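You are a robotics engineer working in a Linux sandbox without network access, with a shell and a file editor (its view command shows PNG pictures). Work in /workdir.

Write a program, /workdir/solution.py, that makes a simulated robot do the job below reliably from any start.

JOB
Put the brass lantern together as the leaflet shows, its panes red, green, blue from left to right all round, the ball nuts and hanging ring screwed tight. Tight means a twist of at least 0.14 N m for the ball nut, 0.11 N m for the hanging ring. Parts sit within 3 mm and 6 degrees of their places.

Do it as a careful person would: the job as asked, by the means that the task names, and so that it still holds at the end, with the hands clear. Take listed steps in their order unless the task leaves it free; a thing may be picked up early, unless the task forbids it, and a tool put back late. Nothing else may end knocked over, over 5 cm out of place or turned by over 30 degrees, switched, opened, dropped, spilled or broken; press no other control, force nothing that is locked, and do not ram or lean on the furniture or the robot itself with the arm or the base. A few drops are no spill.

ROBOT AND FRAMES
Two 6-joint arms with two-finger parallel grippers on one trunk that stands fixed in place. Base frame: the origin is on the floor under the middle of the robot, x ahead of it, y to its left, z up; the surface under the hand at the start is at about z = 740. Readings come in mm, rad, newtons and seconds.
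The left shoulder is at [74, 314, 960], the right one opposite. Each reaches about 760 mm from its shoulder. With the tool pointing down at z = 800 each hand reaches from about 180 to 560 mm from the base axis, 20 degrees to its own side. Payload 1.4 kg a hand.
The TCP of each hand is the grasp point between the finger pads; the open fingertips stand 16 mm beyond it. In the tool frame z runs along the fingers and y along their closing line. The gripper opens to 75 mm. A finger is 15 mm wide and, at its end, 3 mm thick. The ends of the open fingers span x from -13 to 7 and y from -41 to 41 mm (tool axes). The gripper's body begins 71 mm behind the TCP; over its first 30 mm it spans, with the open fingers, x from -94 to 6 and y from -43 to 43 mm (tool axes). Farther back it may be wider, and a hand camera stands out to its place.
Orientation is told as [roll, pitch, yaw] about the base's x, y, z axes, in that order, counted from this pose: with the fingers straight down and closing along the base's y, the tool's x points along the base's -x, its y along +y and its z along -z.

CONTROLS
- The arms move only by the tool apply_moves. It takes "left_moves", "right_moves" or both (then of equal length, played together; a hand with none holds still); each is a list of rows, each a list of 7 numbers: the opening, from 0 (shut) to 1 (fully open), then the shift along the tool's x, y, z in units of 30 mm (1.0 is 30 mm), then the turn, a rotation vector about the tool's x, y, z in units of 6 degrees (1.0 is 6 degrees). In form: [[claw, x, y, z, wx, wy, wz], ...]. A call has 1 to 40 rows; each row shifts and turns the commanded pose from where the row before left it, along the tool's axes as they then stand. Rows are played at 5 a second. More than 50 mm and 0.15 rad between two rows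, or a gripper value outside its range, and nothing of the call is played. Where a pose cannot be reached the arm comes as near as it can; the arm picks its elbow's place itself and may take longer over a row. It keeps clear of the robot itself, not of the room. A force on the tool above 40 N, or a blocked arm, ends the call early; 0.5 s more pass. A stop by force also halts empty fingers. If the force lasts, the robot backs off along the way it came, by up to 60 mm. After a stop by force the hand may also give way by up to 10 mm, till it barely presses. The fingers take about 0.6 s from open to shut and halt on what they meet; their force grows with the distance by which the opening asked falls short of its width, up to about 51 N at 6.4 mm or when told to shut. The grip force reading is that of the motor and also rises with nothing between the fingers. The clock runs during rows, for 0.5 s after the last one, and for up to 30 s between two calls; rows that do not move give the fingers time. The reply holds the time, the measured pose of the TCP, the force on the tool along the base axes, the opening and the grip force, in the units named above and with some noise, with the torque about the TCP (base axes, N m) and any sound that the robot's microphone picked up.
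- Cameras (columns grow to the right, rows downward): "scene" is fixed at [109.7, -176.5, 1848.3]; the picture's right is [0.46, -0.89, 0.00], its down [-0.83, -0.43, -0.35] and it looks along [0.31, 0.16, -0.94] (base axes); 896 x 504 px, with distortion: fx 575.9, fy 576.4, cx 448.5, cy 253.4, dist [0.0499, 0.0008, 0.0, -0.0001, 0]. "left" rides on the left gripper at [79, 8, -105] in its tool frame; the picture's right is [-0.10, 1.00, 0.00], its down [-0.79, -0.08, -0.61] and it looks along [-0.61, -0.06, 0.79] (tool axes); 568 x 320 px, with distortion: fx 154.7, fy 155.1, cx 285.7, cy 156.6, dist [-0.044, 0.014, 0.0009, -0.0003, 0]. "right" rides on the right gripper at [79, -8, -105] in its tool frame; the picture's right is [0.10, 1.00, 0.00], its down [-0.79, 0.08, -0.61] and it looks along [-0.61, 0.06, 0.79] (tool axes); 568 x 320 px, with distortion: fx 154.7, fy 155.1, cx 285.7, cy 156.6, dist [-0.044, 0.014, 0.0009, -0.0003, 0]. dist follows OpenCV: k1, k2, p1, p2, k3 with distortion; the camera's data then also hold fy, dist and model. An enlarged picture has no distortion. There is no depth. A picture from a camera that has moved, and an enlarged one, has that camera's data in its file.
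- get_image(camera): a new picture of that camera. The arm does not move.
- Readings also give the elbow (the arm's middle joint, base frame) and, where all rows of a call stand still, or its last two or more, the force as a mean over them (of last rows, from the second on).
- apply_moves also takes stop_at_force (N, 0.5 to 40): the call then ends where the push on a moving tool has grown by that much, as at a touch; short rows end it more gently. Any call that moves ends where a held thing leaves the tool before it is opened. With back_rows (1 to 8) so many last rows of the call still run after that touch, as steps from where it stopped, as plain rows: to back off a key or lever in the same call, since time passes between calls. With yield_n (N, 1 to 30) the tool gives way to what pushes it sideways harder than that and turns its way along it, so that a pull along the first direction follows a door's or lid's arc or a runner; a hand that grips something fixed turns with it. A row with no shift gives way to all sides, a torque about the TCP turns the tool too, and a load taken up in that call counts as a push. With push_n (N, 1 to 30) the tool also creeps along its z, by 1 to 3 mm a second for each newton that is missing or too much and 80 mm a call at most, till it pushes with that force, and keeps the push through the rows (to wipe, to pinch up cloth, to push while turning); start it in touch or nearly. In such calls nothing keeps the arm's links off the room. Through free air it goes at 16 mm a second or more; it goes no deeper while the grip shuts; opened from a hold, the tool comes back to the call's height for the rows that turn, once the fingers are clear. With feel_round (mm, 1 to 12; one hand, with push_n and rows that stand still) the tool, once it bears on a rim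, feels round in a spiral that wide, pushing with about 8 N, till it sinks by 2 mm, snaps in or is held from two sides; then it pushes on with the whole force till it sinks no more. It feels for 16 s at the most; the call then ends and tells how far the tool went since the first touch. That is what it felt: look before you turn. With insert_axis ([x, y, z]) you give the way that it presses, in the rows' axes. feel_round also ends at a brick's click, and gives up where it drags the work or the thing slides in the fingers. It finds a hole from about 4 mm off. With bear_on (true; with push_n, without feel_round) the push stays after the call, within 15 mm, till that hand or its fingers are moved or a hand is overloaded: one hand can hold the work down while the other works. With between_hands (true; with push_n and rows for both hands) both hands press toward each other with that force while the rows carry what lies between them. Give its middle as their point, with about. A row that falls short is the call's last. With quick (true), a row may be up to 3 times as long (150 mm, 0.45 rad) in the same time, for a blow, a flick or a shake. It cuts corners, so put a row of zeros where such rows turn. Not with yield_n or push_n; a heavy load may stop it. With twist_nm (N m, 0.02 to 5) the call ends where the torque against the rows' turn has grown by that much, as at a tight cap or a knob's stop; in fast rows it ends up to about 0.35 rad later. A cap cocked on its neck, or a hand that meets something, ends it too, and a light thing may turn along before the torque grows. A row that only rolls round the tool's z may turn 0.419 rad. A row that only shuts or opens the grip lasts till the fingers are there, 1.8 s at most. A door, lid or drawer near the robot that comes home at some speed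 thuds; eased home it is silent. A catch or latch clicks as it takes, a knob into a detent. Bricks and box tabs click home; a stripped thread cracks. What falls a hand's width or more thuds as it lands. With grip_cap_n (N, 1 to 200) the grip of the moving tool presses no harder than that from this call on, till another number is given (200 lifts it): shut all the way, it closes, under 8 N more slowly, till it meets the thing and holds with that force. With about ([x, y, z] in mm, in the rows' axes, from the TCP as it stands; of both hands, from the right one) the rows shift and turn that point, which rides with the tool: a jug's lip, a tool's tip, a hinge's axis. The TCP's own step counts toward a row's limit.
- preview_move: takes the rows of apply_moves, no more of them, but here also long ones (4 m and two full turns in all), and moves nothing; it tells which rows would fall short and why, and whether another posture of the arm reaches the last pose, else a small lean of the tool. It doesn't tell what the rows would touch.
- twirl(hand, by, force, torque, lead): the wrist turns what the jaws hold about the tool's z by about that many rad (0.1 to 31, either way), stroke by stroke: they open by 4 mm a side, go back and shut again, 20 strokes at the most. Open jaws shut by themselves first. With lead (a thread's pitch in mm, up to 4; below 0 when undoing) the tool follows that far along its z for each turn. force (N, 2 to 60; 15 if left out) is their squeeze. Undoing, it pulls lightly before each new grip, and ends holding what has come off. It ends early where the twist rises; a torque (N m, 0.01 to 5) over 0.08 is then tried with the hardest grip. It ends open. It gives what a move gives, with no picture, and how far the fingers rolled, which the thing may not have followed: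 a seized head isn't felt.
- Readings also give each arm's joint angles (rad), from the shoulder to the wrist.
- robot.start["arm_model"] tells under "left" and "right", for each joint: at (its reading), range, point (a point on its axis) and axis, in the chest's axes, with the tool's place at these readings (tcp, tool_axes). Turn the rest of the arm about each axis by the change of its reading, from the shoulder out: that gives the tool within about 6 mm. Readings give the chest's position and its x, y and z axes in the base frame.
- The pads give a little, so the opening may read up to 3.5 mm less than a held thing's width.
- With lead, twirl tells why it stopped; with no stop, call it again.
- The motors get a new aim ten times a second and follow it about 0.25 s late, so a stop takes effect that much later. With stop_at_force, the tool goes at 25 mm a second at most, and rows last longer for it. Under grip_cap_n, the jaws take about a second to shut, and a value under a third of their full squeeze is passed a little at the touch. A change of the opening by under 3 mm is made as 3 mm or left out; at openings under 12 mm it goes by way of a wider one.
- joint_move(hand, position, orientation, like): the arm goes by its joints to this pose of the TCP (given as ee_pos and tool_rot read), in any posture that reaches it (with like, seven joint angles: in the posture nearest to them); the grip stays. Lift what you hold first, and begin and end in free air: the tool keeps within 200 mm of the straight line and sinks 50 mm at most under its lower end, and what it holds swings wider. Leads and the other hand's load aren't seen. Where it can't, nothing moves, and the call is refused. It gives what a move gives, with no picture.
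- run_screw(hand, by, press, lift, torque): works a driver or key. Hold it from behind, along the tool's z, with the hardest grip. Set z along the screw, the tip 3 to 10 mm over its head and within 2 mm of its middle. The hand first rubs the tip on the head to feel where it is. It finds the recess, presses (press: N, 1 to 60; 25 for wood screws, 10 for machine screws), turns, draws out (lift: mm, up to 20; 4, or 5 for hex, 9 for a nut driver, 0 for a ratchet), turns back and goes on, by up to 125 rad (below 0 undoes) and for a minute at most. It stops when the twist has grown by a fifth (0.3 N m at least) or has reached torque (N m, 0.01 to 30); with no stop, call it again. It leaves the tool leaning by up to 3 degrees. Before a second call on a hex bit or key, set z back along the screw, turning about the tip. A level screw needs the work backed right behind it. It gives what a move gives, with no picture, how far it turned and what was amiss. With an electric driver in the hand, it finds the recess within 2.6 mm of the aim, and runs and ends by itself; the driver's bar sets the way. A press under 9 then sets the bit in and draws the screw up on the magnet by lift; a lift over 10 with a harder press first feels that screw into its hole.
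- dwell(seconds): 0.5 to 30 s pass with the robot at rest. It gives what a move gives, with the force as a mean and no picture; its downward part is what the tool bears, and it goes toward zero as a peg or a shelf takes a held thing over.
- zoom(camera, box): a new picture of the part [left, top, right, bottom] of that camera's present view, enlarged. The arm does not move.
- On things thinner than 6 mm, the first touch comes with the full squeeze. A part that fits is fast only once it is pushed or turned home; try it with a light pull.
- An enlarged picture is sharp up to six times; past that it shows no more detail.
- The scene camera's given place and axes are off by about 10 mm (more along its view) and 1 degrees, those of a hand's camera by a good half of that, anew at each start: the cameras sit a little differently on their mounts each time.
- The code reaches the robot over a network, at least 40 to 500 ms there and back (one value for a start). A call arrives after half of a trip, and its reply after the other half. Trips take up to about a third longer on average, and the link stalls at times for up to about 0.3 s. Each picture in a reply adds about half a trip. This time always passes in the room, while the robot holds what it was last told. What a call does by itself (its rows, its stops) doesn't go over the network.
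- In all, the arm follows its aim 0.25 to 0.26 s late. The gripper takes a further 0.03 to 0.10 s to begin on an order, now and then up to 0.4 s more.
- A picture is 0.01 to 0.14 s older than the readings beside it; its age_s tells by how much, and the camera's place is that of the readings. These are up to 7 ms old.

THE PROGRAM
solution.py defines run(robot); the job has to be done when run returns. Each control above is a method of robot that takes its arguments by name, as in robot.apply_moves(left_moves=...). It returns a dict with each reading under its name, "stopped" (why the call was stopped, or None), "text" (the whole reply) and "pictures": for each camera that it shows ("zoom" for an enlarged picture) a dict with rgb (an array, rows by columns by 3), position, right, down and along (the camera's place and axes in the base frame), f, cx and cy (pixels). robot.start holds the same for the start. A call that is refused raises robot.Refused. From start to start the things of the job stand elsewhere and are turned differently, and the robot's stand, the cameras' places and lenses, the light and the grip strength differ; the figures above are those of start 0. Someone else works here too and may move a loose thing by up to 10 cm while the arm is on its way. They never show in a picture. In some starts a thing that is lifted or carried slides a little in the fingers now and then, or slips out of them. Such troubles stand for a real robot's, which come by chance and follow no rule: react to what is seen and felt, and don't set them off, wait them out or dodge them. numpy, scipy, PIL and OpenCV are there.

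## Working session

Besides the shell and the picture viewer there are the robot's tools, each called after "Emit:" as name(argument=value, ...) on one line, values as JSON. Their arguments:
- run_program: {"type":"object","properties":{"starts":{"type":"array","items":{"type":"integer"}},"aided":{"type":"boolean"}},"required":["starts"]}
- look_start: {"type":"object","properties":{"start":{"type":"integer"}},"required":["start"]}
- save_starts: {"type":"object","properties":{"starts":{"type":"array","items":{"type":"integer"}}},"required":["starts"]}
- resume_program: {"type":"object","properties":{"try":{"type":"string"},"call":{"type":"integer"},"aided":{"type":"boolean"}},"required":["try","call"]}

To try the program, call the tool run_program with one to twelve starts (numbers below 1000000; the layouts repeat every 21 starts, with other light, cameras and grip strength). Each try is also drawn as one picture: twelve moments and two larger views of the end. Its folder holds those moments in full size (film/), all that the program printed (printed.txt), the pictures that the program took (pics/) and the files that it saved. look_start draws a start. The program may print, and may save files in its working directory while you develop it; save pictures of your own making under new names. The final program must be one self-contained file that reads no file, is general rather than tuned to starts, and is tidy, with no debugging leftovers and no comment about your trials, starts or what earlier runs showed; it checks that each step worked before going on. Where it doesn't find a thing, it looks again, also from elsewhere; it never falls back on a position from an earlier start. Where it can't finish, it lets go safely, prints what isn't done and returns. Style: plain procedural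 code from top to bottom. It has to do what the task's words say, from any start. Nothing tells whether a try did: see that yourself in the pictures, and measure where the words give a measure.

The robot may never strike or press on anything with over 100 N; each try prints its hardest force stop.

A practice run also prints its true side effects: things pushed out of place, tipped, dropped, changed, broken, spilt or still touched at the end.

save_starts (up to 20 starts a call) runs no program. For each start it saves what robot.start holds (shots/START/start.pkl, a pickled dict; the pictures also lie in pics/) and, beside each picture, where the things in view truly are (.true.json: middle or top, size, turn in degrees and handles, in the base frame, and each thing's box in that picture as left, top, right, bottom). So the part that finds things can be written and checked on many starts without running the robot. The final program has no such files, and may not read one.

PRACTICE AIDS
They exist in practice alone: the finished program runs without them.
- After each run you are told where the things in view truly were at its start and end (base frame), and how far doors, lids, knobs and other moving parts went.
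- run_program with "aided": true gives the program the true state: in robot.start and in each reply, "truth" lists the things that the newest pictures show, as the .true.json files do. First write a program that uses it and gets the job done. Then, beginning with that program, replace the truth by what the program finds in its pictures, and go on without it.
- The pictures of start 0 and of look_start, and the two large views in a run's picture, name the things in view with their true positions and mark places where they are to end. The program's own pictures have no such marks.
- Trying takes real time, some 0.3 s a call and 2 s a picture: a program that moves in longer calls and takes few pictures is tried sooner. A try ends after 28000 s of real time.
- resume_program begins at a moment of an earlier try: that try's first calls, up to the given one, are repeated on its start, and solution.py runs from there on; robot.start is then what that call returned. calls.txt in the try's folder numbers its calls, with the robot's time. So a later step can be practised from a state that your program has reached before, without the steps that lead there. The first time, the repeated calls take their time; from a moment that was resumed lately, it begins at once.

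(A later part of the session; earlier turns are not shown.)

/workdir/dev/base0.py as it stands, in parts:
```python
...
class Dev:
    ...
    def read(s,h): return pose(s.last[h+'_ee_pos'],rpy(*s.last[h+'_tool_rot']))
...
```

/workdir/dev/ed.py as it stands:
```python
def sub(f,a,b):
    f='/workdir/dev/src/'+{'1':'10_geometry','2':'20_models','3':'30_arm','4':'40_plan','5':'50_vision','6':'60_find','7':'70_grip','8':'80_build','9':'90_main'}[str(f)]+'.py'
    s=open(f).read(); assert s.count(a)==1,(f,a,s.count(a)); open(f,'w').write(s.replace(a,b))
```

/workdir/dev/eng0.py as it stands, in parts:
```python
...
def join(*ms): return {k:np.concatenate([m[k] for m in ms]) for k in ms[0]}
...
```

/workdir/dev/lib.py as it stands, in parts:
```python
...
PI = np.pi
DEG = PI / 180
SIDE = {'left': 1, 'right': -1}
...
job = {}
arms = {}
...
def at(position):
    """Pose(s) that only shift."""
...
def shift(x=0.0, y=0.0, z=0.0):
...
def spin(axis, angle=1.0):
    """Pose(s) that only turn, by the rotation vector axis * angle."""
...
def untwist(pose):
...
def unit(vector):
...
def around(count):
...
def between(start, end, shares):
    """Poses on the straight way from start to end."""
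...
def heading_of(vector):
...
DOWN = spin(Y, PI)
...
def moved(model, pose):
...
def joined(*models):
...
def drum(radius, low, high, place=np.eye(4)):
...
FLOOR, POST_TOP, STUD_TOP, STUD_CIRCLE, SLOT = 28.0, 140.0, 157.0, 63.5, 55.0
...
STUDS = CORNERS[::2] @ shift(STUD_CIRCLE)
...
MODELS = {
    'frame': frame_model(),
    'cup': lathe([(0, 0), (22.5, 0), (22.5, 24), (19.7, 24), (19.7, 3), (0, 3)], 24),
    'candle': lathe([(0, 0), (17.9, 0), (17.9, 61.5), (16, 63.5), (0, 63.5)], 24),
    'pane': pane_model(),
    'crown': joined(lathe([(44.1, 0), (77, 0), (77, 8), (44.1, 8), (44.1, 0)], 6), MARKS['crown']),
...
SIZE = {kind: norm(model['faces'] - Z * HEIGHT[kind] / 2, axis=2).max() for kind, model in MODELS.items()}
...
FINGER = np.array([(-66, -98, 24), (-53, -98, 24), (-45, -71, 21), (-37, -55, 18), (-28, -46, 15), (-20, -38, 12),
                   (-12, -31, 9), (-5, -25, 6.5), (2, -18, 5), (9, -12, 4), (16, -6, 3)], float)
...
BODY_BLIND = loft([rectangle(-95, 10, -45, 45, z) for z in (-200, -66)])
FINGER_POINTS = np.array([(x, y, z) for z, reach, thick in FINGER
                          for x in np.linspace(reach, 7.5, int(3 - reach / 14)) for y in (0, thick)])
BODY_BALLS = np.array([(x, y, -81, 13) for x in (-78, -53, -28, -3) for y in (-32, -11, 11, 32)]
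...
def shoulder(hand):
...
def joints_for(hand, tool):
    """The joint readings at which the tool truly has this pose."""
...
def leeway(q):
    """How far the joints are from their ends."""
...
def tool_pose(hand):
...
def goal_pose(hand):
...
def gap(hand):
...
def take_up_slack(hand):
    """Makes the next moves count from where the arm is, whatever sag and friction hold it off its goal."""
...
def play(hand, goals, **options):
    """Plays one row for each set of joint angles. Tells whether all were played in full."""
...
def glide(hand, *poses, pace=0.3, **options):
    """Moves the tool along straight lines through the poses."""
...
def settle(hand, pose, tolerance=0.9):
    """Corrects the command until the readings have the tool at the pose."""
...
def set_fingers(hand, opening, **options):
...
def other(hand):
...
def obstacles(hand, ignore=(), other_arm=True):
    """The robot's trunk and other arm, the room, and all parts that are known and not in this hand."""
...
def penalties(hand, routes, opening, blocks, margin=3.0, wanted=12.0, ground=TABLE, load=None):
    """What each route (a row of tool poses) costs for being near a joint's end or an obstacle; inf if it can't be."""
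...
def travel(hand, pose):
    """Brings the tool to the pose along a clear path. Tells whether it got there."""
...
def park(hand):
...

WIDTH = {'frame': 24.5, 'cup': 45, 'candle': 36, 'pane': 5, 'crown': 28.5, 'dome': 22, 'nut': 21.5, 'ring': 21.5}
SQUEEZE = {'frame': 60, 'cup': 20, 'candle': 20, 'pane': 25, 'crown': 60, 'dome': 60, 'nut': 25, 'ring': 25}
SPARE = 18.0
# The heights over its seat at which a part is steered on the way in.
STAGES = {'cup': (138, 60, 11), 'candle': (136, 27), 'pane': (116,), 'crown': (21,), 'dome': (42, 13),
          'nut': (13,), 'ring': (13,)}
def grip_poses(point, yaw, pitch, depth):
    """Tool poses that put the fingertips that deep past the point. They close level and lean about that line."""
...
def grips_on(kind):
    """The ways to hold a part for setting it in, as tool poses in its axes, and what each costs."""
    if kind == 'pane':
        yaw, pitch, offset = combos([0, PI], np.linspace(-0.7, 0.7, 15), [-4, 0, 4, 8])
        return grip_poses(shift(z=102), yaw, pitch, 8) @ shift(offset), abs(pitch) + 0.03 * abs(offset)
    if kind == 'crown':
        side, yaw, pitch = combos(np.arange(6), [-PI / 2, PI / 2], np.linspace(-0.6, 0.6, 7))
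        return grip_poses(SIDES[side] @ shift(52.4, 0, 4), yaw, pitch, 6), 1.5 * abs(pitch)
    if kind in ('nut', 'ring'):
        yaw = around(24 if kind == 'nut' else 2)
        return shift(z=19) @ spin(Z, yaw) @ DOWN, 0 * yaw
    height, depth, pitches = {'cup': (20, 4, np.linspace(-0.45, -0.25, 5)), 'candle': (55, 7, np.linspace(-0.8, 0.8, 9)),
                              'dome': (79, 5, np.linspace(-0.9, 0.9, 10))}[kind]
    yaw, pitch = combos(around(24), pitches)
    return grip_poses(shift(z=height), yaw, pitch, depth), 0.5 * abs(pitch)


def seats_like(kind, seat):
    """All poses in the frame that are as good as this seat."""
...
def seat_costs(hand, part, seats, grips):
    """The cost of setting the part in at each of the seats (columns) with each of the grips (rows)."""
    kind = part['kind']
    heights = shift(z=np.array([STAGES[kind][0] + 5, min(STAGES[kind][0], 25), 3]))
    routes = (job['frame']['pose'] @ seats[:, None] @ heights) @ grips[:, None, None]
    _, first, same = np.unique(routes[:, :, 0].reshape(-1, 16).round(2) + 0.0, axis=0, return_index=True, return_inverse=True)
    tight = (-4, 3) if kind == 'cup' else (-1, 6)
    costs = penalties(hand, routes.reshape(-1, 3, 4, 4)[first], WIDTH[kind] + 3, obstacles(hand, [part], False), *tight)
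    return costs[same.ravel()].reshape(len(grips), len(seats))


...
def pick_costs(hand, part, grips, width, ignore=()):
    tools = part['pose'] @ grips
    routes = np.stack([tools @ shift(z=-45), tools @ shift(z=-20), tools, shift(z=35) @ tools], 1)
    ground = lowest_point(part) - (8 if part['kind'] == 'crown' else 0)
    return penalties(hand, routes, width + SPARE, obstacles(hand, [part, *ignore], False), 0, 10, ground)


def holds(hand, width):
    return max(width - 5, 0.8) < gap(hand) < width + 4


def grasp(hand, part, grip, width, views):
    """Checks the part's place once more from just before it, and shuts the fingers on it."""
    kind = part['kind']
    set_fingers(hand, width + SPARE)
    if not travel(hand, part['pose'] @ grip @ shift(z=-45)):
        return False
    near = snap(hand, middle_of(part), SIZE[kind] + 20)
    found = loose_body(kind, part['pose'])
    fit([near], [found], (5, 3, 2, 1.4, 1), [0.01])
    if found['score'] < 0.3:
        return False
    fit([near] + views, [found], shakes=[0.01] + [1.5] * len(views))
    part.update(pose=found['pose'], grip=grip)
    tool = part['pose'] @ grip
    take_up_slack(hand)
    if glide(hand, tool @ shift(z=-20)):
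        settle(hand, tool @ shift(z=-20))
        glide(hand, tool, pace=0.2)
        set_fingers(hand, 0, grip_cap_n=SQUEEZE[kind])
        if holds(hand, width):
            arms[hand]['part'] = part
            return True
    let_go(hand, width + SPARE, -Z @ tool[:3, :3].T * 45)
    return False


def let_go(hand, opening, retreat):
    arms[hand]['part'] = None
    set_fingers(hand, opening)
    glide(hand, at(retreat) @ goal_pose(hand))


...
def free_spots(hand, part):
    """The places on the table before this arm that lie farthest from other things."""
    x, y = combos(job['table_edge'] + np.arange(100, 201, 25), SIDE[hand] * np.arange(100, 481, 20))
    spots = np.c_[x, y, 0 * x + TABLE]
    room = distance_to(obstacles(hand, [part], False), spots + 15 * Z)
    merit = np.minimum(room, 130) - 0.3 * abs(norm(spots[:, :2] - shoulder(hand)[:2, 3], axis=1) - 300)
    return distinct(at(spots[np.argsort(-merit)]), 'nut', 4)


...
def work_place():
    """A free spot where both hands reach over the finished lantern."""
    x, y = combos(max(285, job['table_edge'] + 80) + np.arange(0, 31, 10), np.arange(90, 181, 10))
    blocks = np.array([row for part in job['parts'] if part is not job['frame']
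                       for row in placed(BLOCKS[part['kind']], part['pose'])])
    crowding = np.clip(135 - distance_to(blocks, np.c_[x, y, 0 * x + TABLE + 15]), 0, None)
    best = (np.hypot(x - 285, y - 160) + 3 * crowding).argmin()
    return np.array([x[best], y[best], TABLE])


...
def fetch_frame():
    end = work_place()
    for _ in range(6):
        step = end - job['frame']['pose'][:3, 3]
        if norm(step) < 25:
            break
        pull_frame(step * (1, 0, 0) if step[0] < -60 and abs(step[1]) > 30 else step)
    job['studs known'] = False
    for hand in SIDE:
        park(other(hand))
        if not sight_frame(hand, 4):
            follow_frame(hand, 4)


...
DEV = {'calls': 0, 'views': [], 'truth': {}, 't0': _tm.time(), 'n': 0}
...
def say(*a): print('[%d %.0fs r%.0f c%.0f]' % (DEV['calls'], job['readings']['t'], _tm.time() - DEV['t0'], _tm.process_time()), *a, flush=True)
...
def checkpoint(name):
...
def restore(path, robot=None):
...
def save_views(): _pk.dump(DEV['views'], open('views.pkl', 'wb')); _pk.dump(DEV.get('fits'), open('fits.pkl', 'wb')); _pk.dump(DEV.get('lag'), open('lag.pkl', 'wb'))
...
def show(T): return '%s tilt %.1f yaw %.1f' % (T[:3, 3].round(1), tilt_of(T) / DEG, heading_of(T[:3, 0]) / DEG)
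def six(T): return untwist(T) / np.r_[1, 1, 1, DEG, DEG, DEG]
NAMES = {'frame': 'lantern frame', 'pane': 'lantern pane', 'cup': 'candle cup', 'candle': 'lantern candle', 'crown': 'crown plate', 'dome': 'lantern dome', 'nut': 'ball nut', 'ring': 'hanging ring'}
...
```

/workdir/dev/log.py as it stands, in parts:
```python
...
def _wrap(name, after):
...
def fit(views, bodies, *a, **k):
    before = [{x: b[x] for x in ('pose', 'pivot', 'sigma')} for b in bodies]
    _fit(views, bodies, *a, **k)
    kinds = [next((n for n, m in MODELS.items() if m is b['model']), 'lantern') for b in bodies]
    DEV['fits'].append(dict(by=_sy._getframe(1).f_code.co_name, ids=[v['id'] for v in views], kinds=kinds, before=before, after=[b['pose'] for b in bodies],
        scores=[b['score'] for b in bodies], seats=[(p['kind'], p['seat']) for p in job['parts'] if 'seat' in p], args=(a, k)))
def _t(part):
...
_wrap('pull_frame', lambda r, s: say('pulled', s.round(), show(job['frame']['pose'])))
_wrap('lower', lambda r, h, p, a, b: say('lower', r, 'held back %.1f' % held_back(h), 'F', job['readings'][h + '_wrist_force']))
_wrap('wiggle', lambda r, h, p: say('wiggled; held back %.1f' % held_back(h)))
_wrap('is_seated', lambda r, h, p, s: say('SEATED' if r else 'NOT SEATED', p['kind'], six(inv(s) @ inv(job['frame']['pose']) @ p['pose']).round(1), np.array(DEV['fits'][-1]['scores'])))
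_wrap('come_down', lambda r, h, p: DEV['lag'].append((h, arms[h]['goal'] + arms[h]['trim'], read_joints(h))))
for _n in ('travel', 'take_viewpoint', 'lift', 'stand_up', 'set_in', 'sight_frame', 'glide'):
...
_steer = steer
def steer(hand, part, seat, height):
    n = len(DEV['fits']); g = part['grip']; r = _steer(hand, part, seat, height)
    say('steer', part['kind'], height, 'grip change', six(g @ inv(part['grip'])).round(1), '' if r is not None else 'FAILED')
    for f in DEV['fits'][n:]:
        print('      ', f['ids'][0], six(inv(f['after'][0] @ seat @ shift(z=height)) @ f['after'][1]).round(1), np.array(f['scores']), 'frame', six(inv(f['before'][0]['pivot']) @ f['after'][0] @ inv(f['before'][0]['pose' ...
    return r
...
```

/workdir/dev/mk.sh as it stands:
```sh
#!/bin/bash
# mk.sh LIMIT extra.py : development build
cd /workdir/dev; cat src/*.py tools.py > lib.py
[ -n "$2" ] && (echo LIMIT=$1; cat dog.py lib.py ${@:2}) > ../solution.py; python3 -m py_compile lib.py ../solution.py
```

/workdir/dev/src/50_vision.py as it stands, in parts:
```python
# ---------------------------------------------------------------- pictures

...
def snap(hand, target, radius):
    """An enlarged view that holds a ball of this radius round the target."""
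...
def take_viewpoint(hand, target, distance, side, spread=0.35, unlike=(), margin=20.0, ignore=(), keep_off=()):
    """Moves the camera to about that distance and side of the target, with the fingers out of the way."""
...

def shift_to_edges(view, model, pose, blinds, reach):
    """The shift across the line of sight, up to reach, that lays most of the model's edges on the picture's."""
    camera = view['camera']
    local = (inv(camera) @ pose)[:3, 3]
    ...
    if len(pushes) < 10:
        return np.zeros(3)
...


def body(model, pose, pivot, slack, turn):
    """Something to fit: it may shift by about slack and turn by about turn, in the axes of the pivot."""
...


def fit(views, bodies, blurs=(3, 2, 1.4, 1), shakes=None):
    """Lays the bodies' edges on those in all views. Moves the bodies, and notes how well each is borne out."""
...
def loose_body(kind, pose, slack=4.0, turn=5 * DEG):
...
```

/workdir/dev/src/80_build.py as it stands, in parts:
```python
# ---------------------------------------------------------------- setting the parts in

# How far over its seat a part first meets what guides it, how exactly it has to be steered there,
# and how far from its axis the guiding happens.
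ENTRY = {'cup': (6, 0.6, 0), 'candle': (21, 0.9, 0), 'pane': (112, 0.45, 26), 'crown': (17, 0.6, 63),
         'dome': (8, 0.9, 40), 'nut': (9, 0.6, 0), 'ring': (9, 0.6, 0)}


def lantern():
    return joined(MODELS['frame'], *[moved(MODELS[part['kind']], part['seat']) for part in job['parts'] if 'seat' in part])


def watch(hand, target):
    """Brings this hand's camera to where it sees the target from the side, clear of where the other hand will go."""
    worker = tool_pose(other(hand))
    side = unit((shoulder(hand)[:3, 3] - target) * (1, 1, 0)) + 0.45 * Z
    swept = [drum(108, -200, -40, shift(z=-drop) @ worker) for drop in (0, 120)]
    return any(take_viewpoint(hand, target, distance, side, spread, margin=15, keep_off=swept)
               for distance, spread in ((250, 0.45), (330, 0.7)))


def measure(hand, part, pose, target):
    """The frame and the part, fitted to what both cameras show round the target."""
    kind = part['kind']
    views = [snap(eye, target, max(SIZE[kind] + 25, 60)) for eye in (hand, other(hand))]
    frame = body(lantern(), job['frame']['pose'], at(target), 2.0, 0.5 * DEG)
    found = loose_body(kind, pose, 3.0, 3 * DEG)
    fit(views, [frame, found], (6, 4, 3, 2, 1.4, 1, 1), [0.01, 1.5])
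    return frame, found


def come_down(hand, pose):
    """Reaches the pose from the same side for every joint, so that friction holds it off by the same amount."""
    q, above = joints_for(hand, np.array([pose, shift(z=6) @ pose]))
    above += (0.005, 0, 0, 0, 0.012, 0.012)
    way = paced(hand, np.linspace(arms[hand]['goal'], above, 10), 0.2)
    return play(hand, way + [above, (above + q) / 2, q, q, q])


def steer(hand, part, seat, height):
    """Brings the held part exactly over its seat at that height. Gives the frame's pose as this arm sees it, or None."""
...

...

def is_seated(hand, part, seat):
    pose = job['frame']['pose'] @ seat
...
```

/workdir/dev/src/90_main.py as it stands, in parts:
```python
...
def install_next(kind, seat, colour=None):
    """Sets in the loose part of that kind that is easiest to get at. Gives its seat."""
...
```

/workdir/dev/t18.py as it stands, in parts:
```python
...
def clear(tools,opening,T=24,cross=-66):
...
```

View /tmp/a.png

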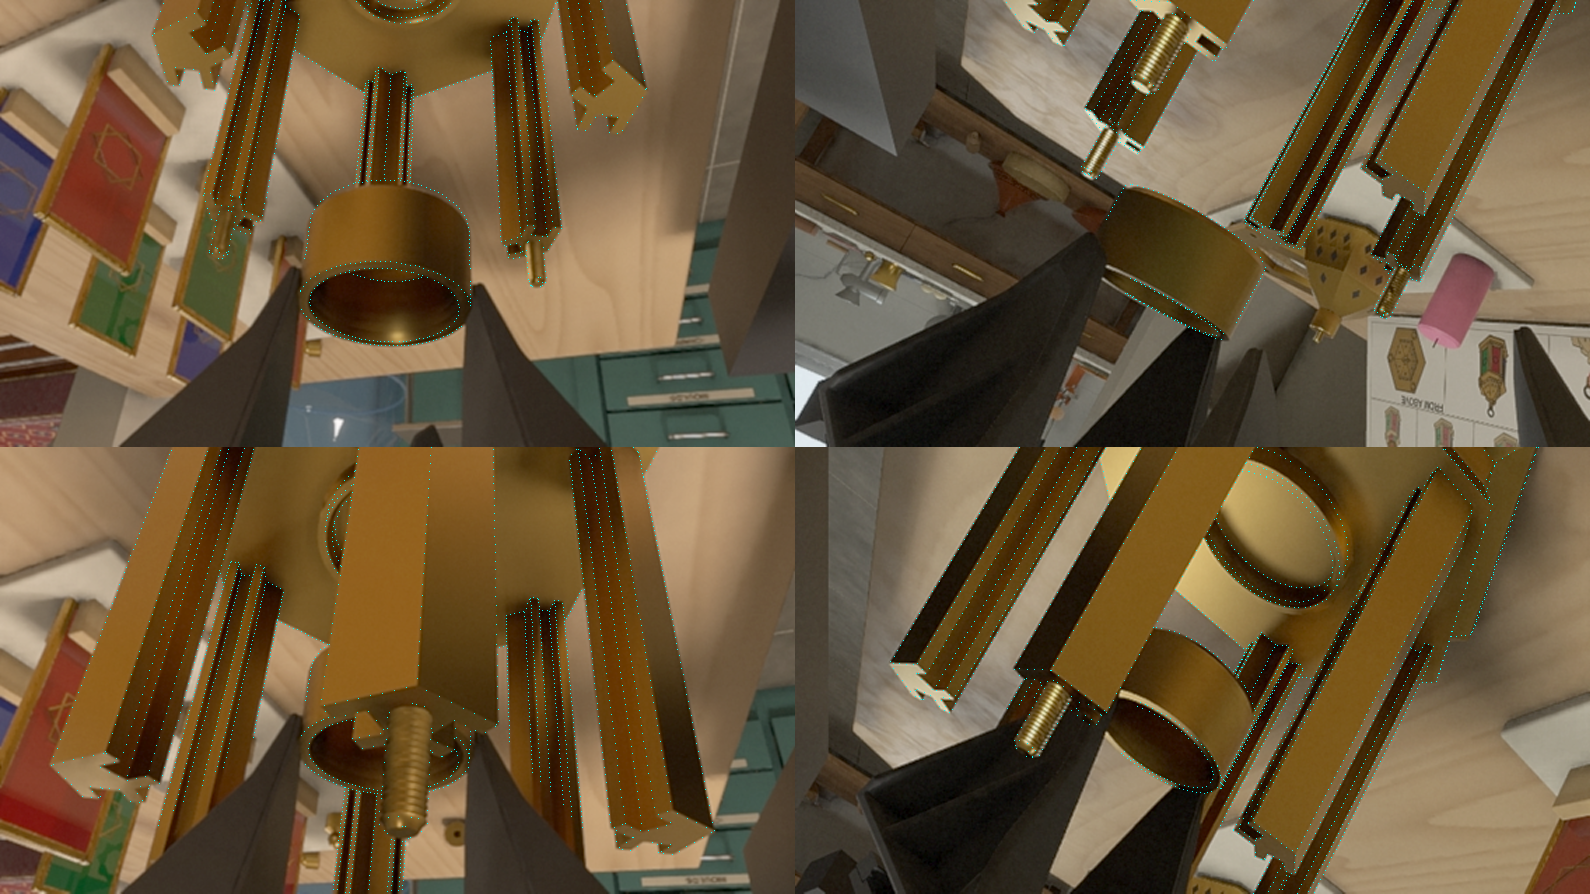

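```bash
cd /workdir/dev; python3 - <<'E'
from ed import sub
import re
s=open('src/50_vision.py').read()
a=s.index('def shift_to_edges'); b=s.index('def body(')
open('shift_to_edges.txt','w').write(s[a:b])
open('src/50_vision.py','w').write(s[:a]+s[b:])

# ---- grips
sub(7,'''WIDTH = {'frame': 24.5, 'cup': 45, 'candle': 36, 'pane': 5, 'crown': 28.5, 'dome': 22, 'nut': 21.5, 'ring': 21.5}
SQUEEZE = {'frame': 60, 'cup': 20, 'candle': 20, 'pane': 25, 'crown': 60, 'dome': 60, 'nut': 25, 'ring': 25}
''','''# The cup is held from inside, told by a width below zero: fingers round it would not pass between the posts.
WIDTH = {'frame': 24.5, 'cup': -29, 'candle': 36, 'pane': 5, 'crown': 28.5, 'dome': 22, 'nut': 21.5, 'ring': 21.5}
SQUEEZE = {'frame': 60, 'cup': 30, 'candle': 30, 'pane': 45, 'crown': 60, 'dome': 60, 'nut': 30, 'ring': 30}
''')
sub(7,"STAGES = {'cup': (138, 60, 11), 'candle': (136, 27), 'pane': (116,)","STAGES = {'cup': (136, 50, 11), 'candle': (134, 26), 'pane': (116,)")
sub(7,'''    height, depth, pitches = {'cup': (20, 4, np.linspace(-0.45, -0.25, 5)), 'candle': (55, 7, np.linspace(-0.8, 0.8, 9)),
                              'dome': (79, 5, np.linspace(-0.9, 0.9, 10))}[kind]
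''','''    if kind == 'cup':
        yaw = around(24)
        return grip_poses(shift(z=24), yaw, -0.25, 6) @ shift(1), 0 * yaw
    height, depth, pitches = {'candle': (57, 6, np.linspace(-0.6, 0.2, 9)), 'dome': (79, 5, np.linspace(-0.9, 0.9, 10))}[kind]
''')
sub(7,'''    tight = (-4, 3) if kind == 'cup' else (-1, 6)
    costs = penalties(hand, routes.reshape(-1, 3, 4, 4)[first], WIDTH[kind] + 3, obstacles(hand, [part], False), *tight)
    return costs[same.ravel()].reshape(len(grips), len(seats))
''','''    blocks = obstacles(hand, [part, job['frame']] if kind == 'cup' else [part], False)
    costs = penalties(hand, routes.reshape(-1, 3, 4, 4)[first], abs(WIDTH[kind]) + 3, blocks, -1, 9)
    costs = costs[same.ravel()].reshape(len(grips), len(seats))
    if kind == 'cup':
        heading = heading_of((seats @ grips[:, None])[..., :3, 0])
        costs += np.where(np.cos(6 * heading) > 0.7, 1 - np.cos(3 * heading), np.inf)
    return costs
''')
sub(7,"penalties(hand, routes, width + SPARE, obstacles(hand, [part, *ignore], False), 0, 10, ground)","penalties(hand, routes, abs(width + SPARE), obstacles(hand, [part, *ignore], False), 0, 10, ground)")
sub(7,"return max(width - 5, 0.8) < gap(hand) < width + 4","return max(abs(width) - 5, 0.8) < gap(hand) < abs(width) + 4")
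sub(7,"    set_fingers(hand, width + SPARE)\n    if not travel","    set_fingers(hand, abs(width + SPARE))\n    if not travel")
sub(7,"set_fingers(hand, 0, grip_cap_n=SQUEEZE[kind])","set_fingers(hand, 0 if width > 0 else 8 - width, grip_cap_n=SQUEEZE[kind])")
sub(7,"    arms[hand]['part'] = None\n    set_fingers(hand, opening)","    arms[hand]['part'] = None\n    set_fingers(hand, abs(opening))")
sub(7,"SIDE[hand] * np.arange(100, 481, 20))","SIDE[hand] * np.arange(100, 481, 20))") 
sub(7,"np.arange(90, 181, 10))","np.arange(60, 121, 10))")
sub(7,"y - 160)","y - 110)")
sub(7,"        if norm(step) < 25:","        if norm(step) < 20:")
sub(2,"np.array([(x, y, z) for z, reach, thick in FINGER\n                          for x in np.linspace(reach, 7.5, int(3 - reach / 14)) for y in (0, thick)])","np.array([(x, y, z) for z, reach, thick in FINGER\n                          for x in np.linspace(reach, 7.5, int(3 - reach / 14)) for y in (0, thick)])")

s=open('src/80_build.py').read()
new='''# ---------------------------------------------------------------- setting the parts in

# How far over its seat a part first meets what guides it, how far down it then goes,
# and how far from its axis the guiding happens.
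ENTRY = {'cup': (6, 0, 0), 'candle': (21, 0, 0), 'pane': (112, 0, 26), 'crown': (17, 0, 63),
         'dome': (8, 0, 40), 'nut': (9, 5.5, 0), 'ring': (9, 5.5, 0)}


def lantern():
    return joined(MODELS['frame'], *[moved(MODELS[part['kind']], part['seat']) for part in job['parts'] if 'seat' in part])


def watch(hand, target, facing=None):
    """Brings this hand's camera to where it sees the target from the side, clear of where the other hand will go."""
    worker = tool_pose(other(hand))
    side = unit((shoulder(hand)[:3, 3] - target) * (1, 1, 0))
    if facing is not None:
        side = unit(side + np.copysign(1.2, side @ facing) * facing)
    swept = [drum(108, -200, -40, shift(z=-drop) @ worker) for drop in (0, 120)]
    return any(take_viewpoint(hand, target, distance, side + 0.45 * Z, spread, margin=15, keep_off=swept)
               for distance, spread in ((240, 0.3), (330, 0.6)))


def measure(hand, part, pose, target):
    """The frame and the part, fitted to what both cameras show round the target."""
    kind = part['kind']
    views = [snap(eye, target, max(SIZE[kind] + 20, 50)) for eye in (hand, other(hand))]
    frame = body(lantern(), job['frame']['pose'], at(target), 2.0, 0.5 * DEG)
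    found = loose_body(kind, pose, 3.0, 3 * DEG)
    fit(views, [frame, found], (8, 6, 4, 3, 2, 1.4, 1, 1), [0.01, 1.5])
    return frame, found


def held_pose(hand):
    return tool_pose(hand) @ inv(arms[hand]['part']['grip'])


def steer(hand, part, seat, height, tolerance):
    """Brings the held part over its seat at that height. Gives the seat's pose as this arm sees it, or None."""
    kind, place = part['kind'], job['frame']['pose'] @ seat
    target = (place @ shift(z=height + (20 if kind == 'pane' else 0)))[:3, 3]
    for attempt, gain in enumerate((1, 0.8, 0.6, 0.6, 0)):
        base, found = measure(hand, part, held_pose(hand), target)
        if not holds(hand, WIDTH[kind]) or min(base['score'], found['score']) < 0.25:
            return None
        place, part['grip'] = base['pose'] @ seat, inv(found['pose']) @ tool_pose(hand)
        error = untwist(inv(place @ shift(z=height)) @ found['pose'])
        miss = np.hypot(norm(error[:2]), ENTRY[kind][2] * error[5]) + 12 * norm(error[3:5])
        if not gain or (abs(error[2]) < 2.5 and miss < tolerance * (1 + attempt / 4)):
            break
        take_up_slack(hand)
        glide(hand, between(found['pose'], place @ shift(z=height), [gain])[0] @ part['grip'])
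    return place if miss < 4 else None


def height_over(hand, place):
    return (inv(place) @ held_pose(hand))[2, 3]


def enter(hand, part, place):
    """Dabs the part onto its place, each time a little elsewhere, until it goes in."""
    entry, end, _ = ENTRY[part['kind']]
    take_up_slack(hand)
    top, down = goal_pose(hand), shift(z=entry - 8 - height_over(hand, place))
    for attempt in range(7):
        aside = spin(Z, 2.4 * attempt) @ shift(0.5 * attempt ** 0.5) @ spin(Z, -2.4 * attempt) @ top
        glide(hand, *[aside, aside][:2 * attempt], down @ aside, pace=0.1)
        if height_over(hand, place) < max(entry - 3.5, end + 1.8):
            return True
    glide(hand, top)
    return False


def lower(hand, part, place):
    """Lowers a part that has entered, a little at a time, until it sits. Tells whether it does."""
    end, stalls = ENTRY[part['kind']][1], 0
    for _ in range(8):
        height = height_over(hand, place)
        if height < end + 1.5 or stalls == 3:
            break
        step = min(height - end + 2, 35)
        take_up_slack(hand)
        glide(hand, shift(z=-step) @ goal_pose(hand), pace=0.15)
        if height - height_over(hand, place) < step / 2:
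            stalls += 1
            glide(hand, shift(z=step / 2 + 3) @ goal_pose(hand))
    return height_over(hand, place) < end + 2.5


def bring_over(hand, part, seat):
    """Carries the held part to just above the frame. Gives the best way round for it, or None."""
    kind, seats = part['kind'], seats_like(part['kind'], seat)
    costs = seat_costs(hand, part, seats, part['grip'][None])[0]
    seat = seats[costs.argmin()]
    over = job['frame']['pose'] @ seat @ shift(z=STAGES[kind][0])
    park(other(hand))
    if costs.min() == np.inf or not travel(hand, shift(z=12) @ over @ part['grip']):
        return None
    take_up_slack(hand)
    glide(hand, shift(z=1.5) @ over @ part['grip'], pace=0.15)
    return seat if watch(other(hand), over[:3, 3] - Z * STAGES[kind][0] / 4, over[:3, 1] if kind == 'pane' else None) else None


def set_in(hand, part, seat):
    kind, stages = part['kind'], STAGES[part['kind']]
    seat = bring_over(hand, part, seat)
    if seat is None:
        return False
    place = job['frame']['pose'] @ seat
    for height in stages + stages[-1:] * 3:
        if abs(height - height_over(hand, place)) > 5:
            glide(hand, shift(z=height - height_over(hand, place)) @ goal_pose(hand), pace=0.15)
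        place = steer(hand, part, seat, height, 0.9 if height == stages[-1] else 2.0)
        if place is None:
            return False
        if height == stages[-1] and enter(hand, part, place) and lower(hand, part, place):
            break
    else:
        return False
    if kind in ('nut', 'ring'):
        screw(hand, part, seat, place)
    let_go(hand, WIDTH[kind] + 12, Z * {'cup': 110, 'candle': 85, 'ring': 45}.get(kind, 35))
    seated = is_seated(hand, part, seat)
    park(other(hand))
    return seated


'''
open('src/80_build.py','w').write(new+s[s.index('def is_seated'):])
s=open('src/90_main.py').read()
new='''def sweep(hand, place, height):
    """The turns about the place's axis, from the first to the last, through which the hand can screw down."""
    yaws = around(72)
    tools = place @ shift(z=height + 19) @ spin(Z, yaws) @ DOWN
    order = np.argsort(-SIDE[hand] * joints_for(hand, tools)[:, 5])
    free = leeway(joints_for(hand, tools[order])) > 0.01
    runs = np.split(np.arange(72), np.flatnonzero(~free))
    run = max(runs, key=len)[1:]
    return yaws[order[run[0]]], (len(run) - 1) * yaws[1]


def roll(hand, place, yaws, heights, **options):
    """Turns the hand about the place's axis from the first yaw and height to the second."""
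    count = int(abs(yaws[1] - yaws[0]) / 0.28) + 3
    speeds = np.minimum(np.minimum(np.arange(count) + 1, count - np.arange(count)) / 2, 1)
    shares = np.cumsum(speeds) / speeds.sum()
    tools = place @ shift(z=np.interp(shares, (0, 1), heights) + 19) @ spin(Z, np.interp(shares, (0, 1), yaws)) @ DOWN
    return play(hand, list(joints_for(hand, tools)), quick=True, **options)


def screw(hand, part, seat, place):
    pass


'''
open('src/90_main.py','w').write(new+s[s.index('# ------'):])

s=open('log.py').read()
s='\n'.join(l for l in s.split('\n') if not l.startswith(("_wrap('lower'","_wrap('wiggle'","_wrap('come_down'")))
s=s.replace("def steer(hand, part, seat, height):","def steer(hand, part, seat, height, tol):").replace("_steer(hand, part, seat, height)","_steer(hand, part, seat, height, tol)")
s=s.replace("scores=[b['score'] for b in bodies],","scores=[b['score'] for b in bodies], each=[b['scores'] for b in bodies],").replace("np.array(f['scores']), 'frame'","np.ravel(f['each']), 'frame'")
s+='''_height_over = height_over; DEV['hs'] = []
def height_over(hand, place):
    h = _height_over(hand, place); e = six(inv(place) @ held_pose(hand)).round(1)
    if not DEV['hs'] or DEV['hs'][-1][0] != DEV['calls']: DEV['hs'].append((DEV['calls'], '%.1f(%.1f %.1f F%.0f)' % (h, e[0], e[1], job['readings'][hand + '_wrist_force'][2])))
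    return h
def _hs(name):
    def f(r, *a): say(name, r, ' '.join(x[1] for x in DEV['hs'])); DEV['hs'].clear()
    return f
_wrap('enter', _hs('enter')); _wrap('lower', _hs('lower'))
'''
open('log.py','w').write(s)
E
cat > e9.py <<'E'
def tr(name, near):
    ts = [t for t in DEV['truth'] if t['name'] == NAMES[name]]
    t = min(ts, key=lambda t: norm(np.array(t['centre']) - near)) if ts else {}
    return {k: t.get(k) for k in ('centre', 'yaw', 'tilt')}
def screw(hand, part, seat, place):
    checkpoint('screw'); say('sweep', np.degrees(sweep(hand, place, 5)))
    first, span = sweep(hand, place, 5); span = min(span - 0.1, 3.5); first -= 0.05
    yaw = heading_of((inv(place) @ tool_pose(hand) @ DOWN)[:3, 0]); yaw = first - (first - yaw) % (2 * PI); h = height_over(hand, place); W = WIDTH[part['kind']]
    squeeze = 15; tight = 0
    for stroke in range(16):
        if stroke or yaw < first - 1:
            set_fingers(hand, W + 9); roll(hand, place, (yaw, first), (h, h)); yaw = first
            settle(hand, place @ shift(z=h + 19) @ spin(Z, yaw) @ DOWN)
            base, found = measure(hand, part, place @ shift(z=h), (place @ shift(z=h))[:3, 3]); place = base['pose'] @ seat
            e = six(inv(place) @ found['pose']); job['frame']['pose'] = base['pose']
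            say('stroke', stroke, 'nut', e.round(2), np.array(found['scores']), 'tool', six(inv(place @ shift(z=h + 19) @ spin(Z, yaw) @ DOWN) @ tool_pose(hand)).round(1), 'frame', show(base['pose']), tr('nut', place[:3, 3]), tr('frame', place[:3, 3]))
            if stroke > 1 and abs(h - e[2]) < 0.25 and h < 1: tight += 1; squeeze = (15, 15, 30, 60, 60)[tight]
            if tight == 4: break
            h = e[2]
            set_fingers(hand, 0, grip_cap_n=squeeze)
        out = []
        marks = np.linspace(yaw, first - span, 6 if h < 1.6 or stroke < 2 else 2)
        for a, b in zip(marks, marks[1:]):
            roll(hand, place, (a, b), (h - 1.5, h - 1.5)); r = job['readings']
            lag = six(inv(goal_pose(hand)) @ tool_pose(hand))
            out.append('M%.2f F%s lag%s' % (r[hand + '_moment'][2], np.round(r[hand + '_wrist_force']).astype(int).tolist(), lag[[0, 1, 2, 5]].round(1).tolist()))
        yaw = marks[-1]; say('  sq', squeeze, r[hand + '_finger_force'], gap(hand), ' | '.join(out))
def run(robot):
    try:
        restore('/workdir/runs/010_start5/cp_2nut.pkl', robot)
        install_next('nut', STUDS[0] @ shift(z=POST_TOP + 8))
    finally:
        say('end'); save_views()
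E
bash mk.sh 1200 log.py e9.py; grep checkpoint ../runs/010_start5/printed.txt
```

```text
[124 251s r270 c33] checkpoint ready
[124 251s r270 c33] checkpoint 1crown
[154 295s r319 c34] checkpoint 2nut
    DEV['n'] += 1; checkpoint('%d%s' % (DEV['n'], part['kind'])); _install(part, seat)
```

Emit:
resume_program(try="010_start5", call=154, aided=true)

```text
start 5: the program ran to its end; ended at 570 s after 192 calls; force stops 0; side effects: none; picture: runs/013_start5/film.png
truly, at the start (base frame, mm): lantern frame middle [530.0, -20.0, 818.0], turned -90.0 degrees; lantern pane middle [455.0, 310.0, 803.0], turned -90.0 degrees; lantern pane middle [455.0, 225.0, 803.0], turned -90.0 degrees; lantern pane middle [535.0, 310.0, 803.0], turned -90.0 degrees; lantern pane middle [455.0, 140.0, 803.0], turned -90.0 degrees; lantern pane middle [535.0, 225.0, 803.0], turned -90.0 degrees; lantern pane middle [535.0, 140.0, 803.0], turned -90.0 degrees; candle cup middle [465.0, -168.0, 760.0], turned -94.0 degrees; lantern candle middle [551.0, -173.0, 780.0], turned -94.0 degrees; crown plate middle [491.0, -438.0, 760.0], turned -94.0 degrees; lantern dome middle [454.0, -261.0, 795.0], turned -12.0 degrees; ball nut middle [450.0, 380.0, 762.0], turned -90.0 degrees; ball nut middle [410.0, 411.0, 754.0], turned -160.0 degrees; ball nut middle [525.0, 380.0, 762.0], turned -90.0 degrees; hanging ring middle [525.0, 435.0, 774.0], turned -90.0 degrees; lantern parts board middle [498.0, -330.0, 748.0], turned -94.0 degrees
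truly, at the end (base frame, mm): lantern frame middle [292.0, 164.0, 818.0], turned -148.0 degrees; lantern pane middle [455.0, 310.0, 803.0], turned -90.0 degrees; lantern pane middle [455.0, 225.0, 803.0], turned -90.0 degrees; lantern pane middle [535.0, 310.0, 803.0], turned -90.0 degrees; lantern pane middle [455.0, 140.0, 803.0], turned -90.0 degrees; lantern pane middle [535.0, 225.0, 803.0], turned -90.0 degrees; lantern pane middle [535.0, 140.0, 803.0], turned -90.0 degrees; candle cup middle [465.0, -168.0, 760.0], turned -94.0 degrees; lantern candle middle [551.0, -173.0, 780.0], turned -94.0 degrees; crown plate middle [292.0, 163.0, 884.0], turned -29.0 degrees; lantern dome middle [454.0, -261.0, 795.0], turned -12.0 degrees; ball nut middle [450.0, 380.0, 762.0], turned -90.0 degrees; ball nut middle [348.0, 134.0, 902.0], turned -140.0 degrees; ball nut middle [525.0, 380.0, 762.0], turned -90.0 degrees; hanging ring middle [525.0, 435.0, 774.0], turned -90.0 degrees; pane rack board middle [495.0, 280.0, 754.0], turned -90.0 degrees
truly, parts that move: water pump slides from 0 (shut) to 24 (open) mm: -0 at the start, -0 to -0 on the way, -0 at the end
0.4 -0.1  0.2  0.1] frame [288.1 163.9 739.8] tilt 0.1 yaw -28.0 {'centre': [348.0, 134.0, 902.0], 'yaw': -114.0, 'tilt': 0} {'centre': [292.0, 164.0, 818.0], 'yaw': -148.0, 'tilt': 0}
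[305 515s r581 c7]   sq 15 14.0 21.4 M0.10 F[-4, 1, 0] lag[-0.5, 0.5, -1.4, -0.8] | M0.08 F[5, -3, 2] lag[-0.8, -0.1, -1.7, -0.8] | M0.08 F[4, -3, 3] lag[-1.4, -0.1, -1.5, -1.1] | M0.15 F[-4, 4, 0] lag[0.6, -0.4, -0.7, -1.1] | M0.14 F[6, -4, 1] lag[0.7, -0.2, -0.1, -1.0]
[309 520s r586 c7] stroke 12 nut [ 0.29 -0.06 -0.12  1.06 -0.24  0.2 ] [0.59 0.58] tool [-1.2 -1.  -0.1 -0.  -0.  -0.4] frame [287.9 162.6 739.8] tilt 0.0 yaw -28.2 {'centre': [348.0, 134.0, 902.0], 'yaw': -119.0, 'tilt': 0} {'centre': [292.0, 164.0, 818.0], 'yaw': -148.0, 'tilt': 0}
[315 529s r600 c7]   sq 15 14.4 21.4 M0.07 F[-3, 1, 1] lag[-0.1, 0.4, -1.5, -0.8] | M0.08 F[0, 0, 0] lag[-1.2, 0.1, -1.4, -0.6] | M0.10 F[-2, 1, 0] lag[-0.8, 0.6, -1.6, -0.7] | M0.16 F[-4, 4, 0] lag[0.9, -0.0, -0.9, -0.9] | M0.09 F[6, -2, 2] lag[1.3, -0.0, -0.7, -1.3]
[320 535s r606 c7] stroke 13 nut [ 0.39 -0.17 -0.04  0.84 -0.6   0.04] [0.59 0.55] tool [-0.2 -0.4 -0.4 -0.1  0.1 -0.2] frame [287.6 162.5 739.8] tilt 0.0 yaw -28.2 {'centre': [348.0, 134.0, 902.0], 'yaw': -120.0, 'tilt': 0} {'centre': [292.0, 164.0, 818.0], 'yaw': -148.0, 'tilt': 0}
[326 544s r619 c8]   sq 30 27.3 20.5 M0.14 F[-3, 2, 0] lag[-0.5, 0.3, -1.3, -1.5] | M0.25 F[0, 0, 1] lag[-0.2, 0.2, -1.2, -1.5] | M0.24 F[2, -2, 5] lag[0.3, 0.2, -1.0, -1.9] | M0.26 F[6, -3, 4] lag[0.4, 0.2, -0.6, -2.1] | M0.24 F[4, -2, 2] lag[0.2, 0.1, 0.1, -1.7]
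[330 549s r625 c8] stroke 14 nut [ 0.23 -0.31  0.08  0.5  -0.06 -0.05] [0.59 0.53] tool [ 0.1 -0.1  0.1  0.1 -0.1 -0.1] frame [287.7 163.3 739.9] tilt 0.1 yaw -28.2 {'centre': [348.0, 134.0, 902.0], 'yaw': -131.0, 'tilt': 0} {'centre': [292.0, 164.0, 818.0], 'yaw': -148.0, 'tilt': 0}
[336 558s r641 c8]   sq 60 53.4 20.1 M0.40 F[-4, 2, 0] lag[0.1, 0.1, -1.5, -2.8] | M0.44 F[-4, 2, 0] lag[-0.1, -0.1, -1.5, -3.2] | M0.42 F[-4, 2, 0] lag[-0.5, -0.3, -1.7, -3.1] | M0.39 F[-5, 3, 0] lag[-0.6, -0.4, -1.3, -2.5] | M0.27 F[1, 0, 0] lag[-0.6, -0.1, -1.0, -1.9]
[341 563s r647 c8] stroke 15 nut [ 0.12 -0.3   0.07  0.81  0.15  0.19] [0.61 0.57] tool [-0.8 -0.9 -0.2  0.2 -0.1 -0.1] frame [287.6 162.7 739.7] tilt 0.0 yaw -28.4 {'centre': [348.0, 134.0, 902.0], 'yaw': -140.0, 'tilt': 0} {'centre': [292.0, 164.0, 818.0], 'yaw': -148.0, 'tilt': 0}
[345 567s r651 c8] SEATED nut [ 0.2 -0.1  0.   1.3 -0.2 -0. ] [0.68 0.6 ]
[346 570s r653 c8] end
```

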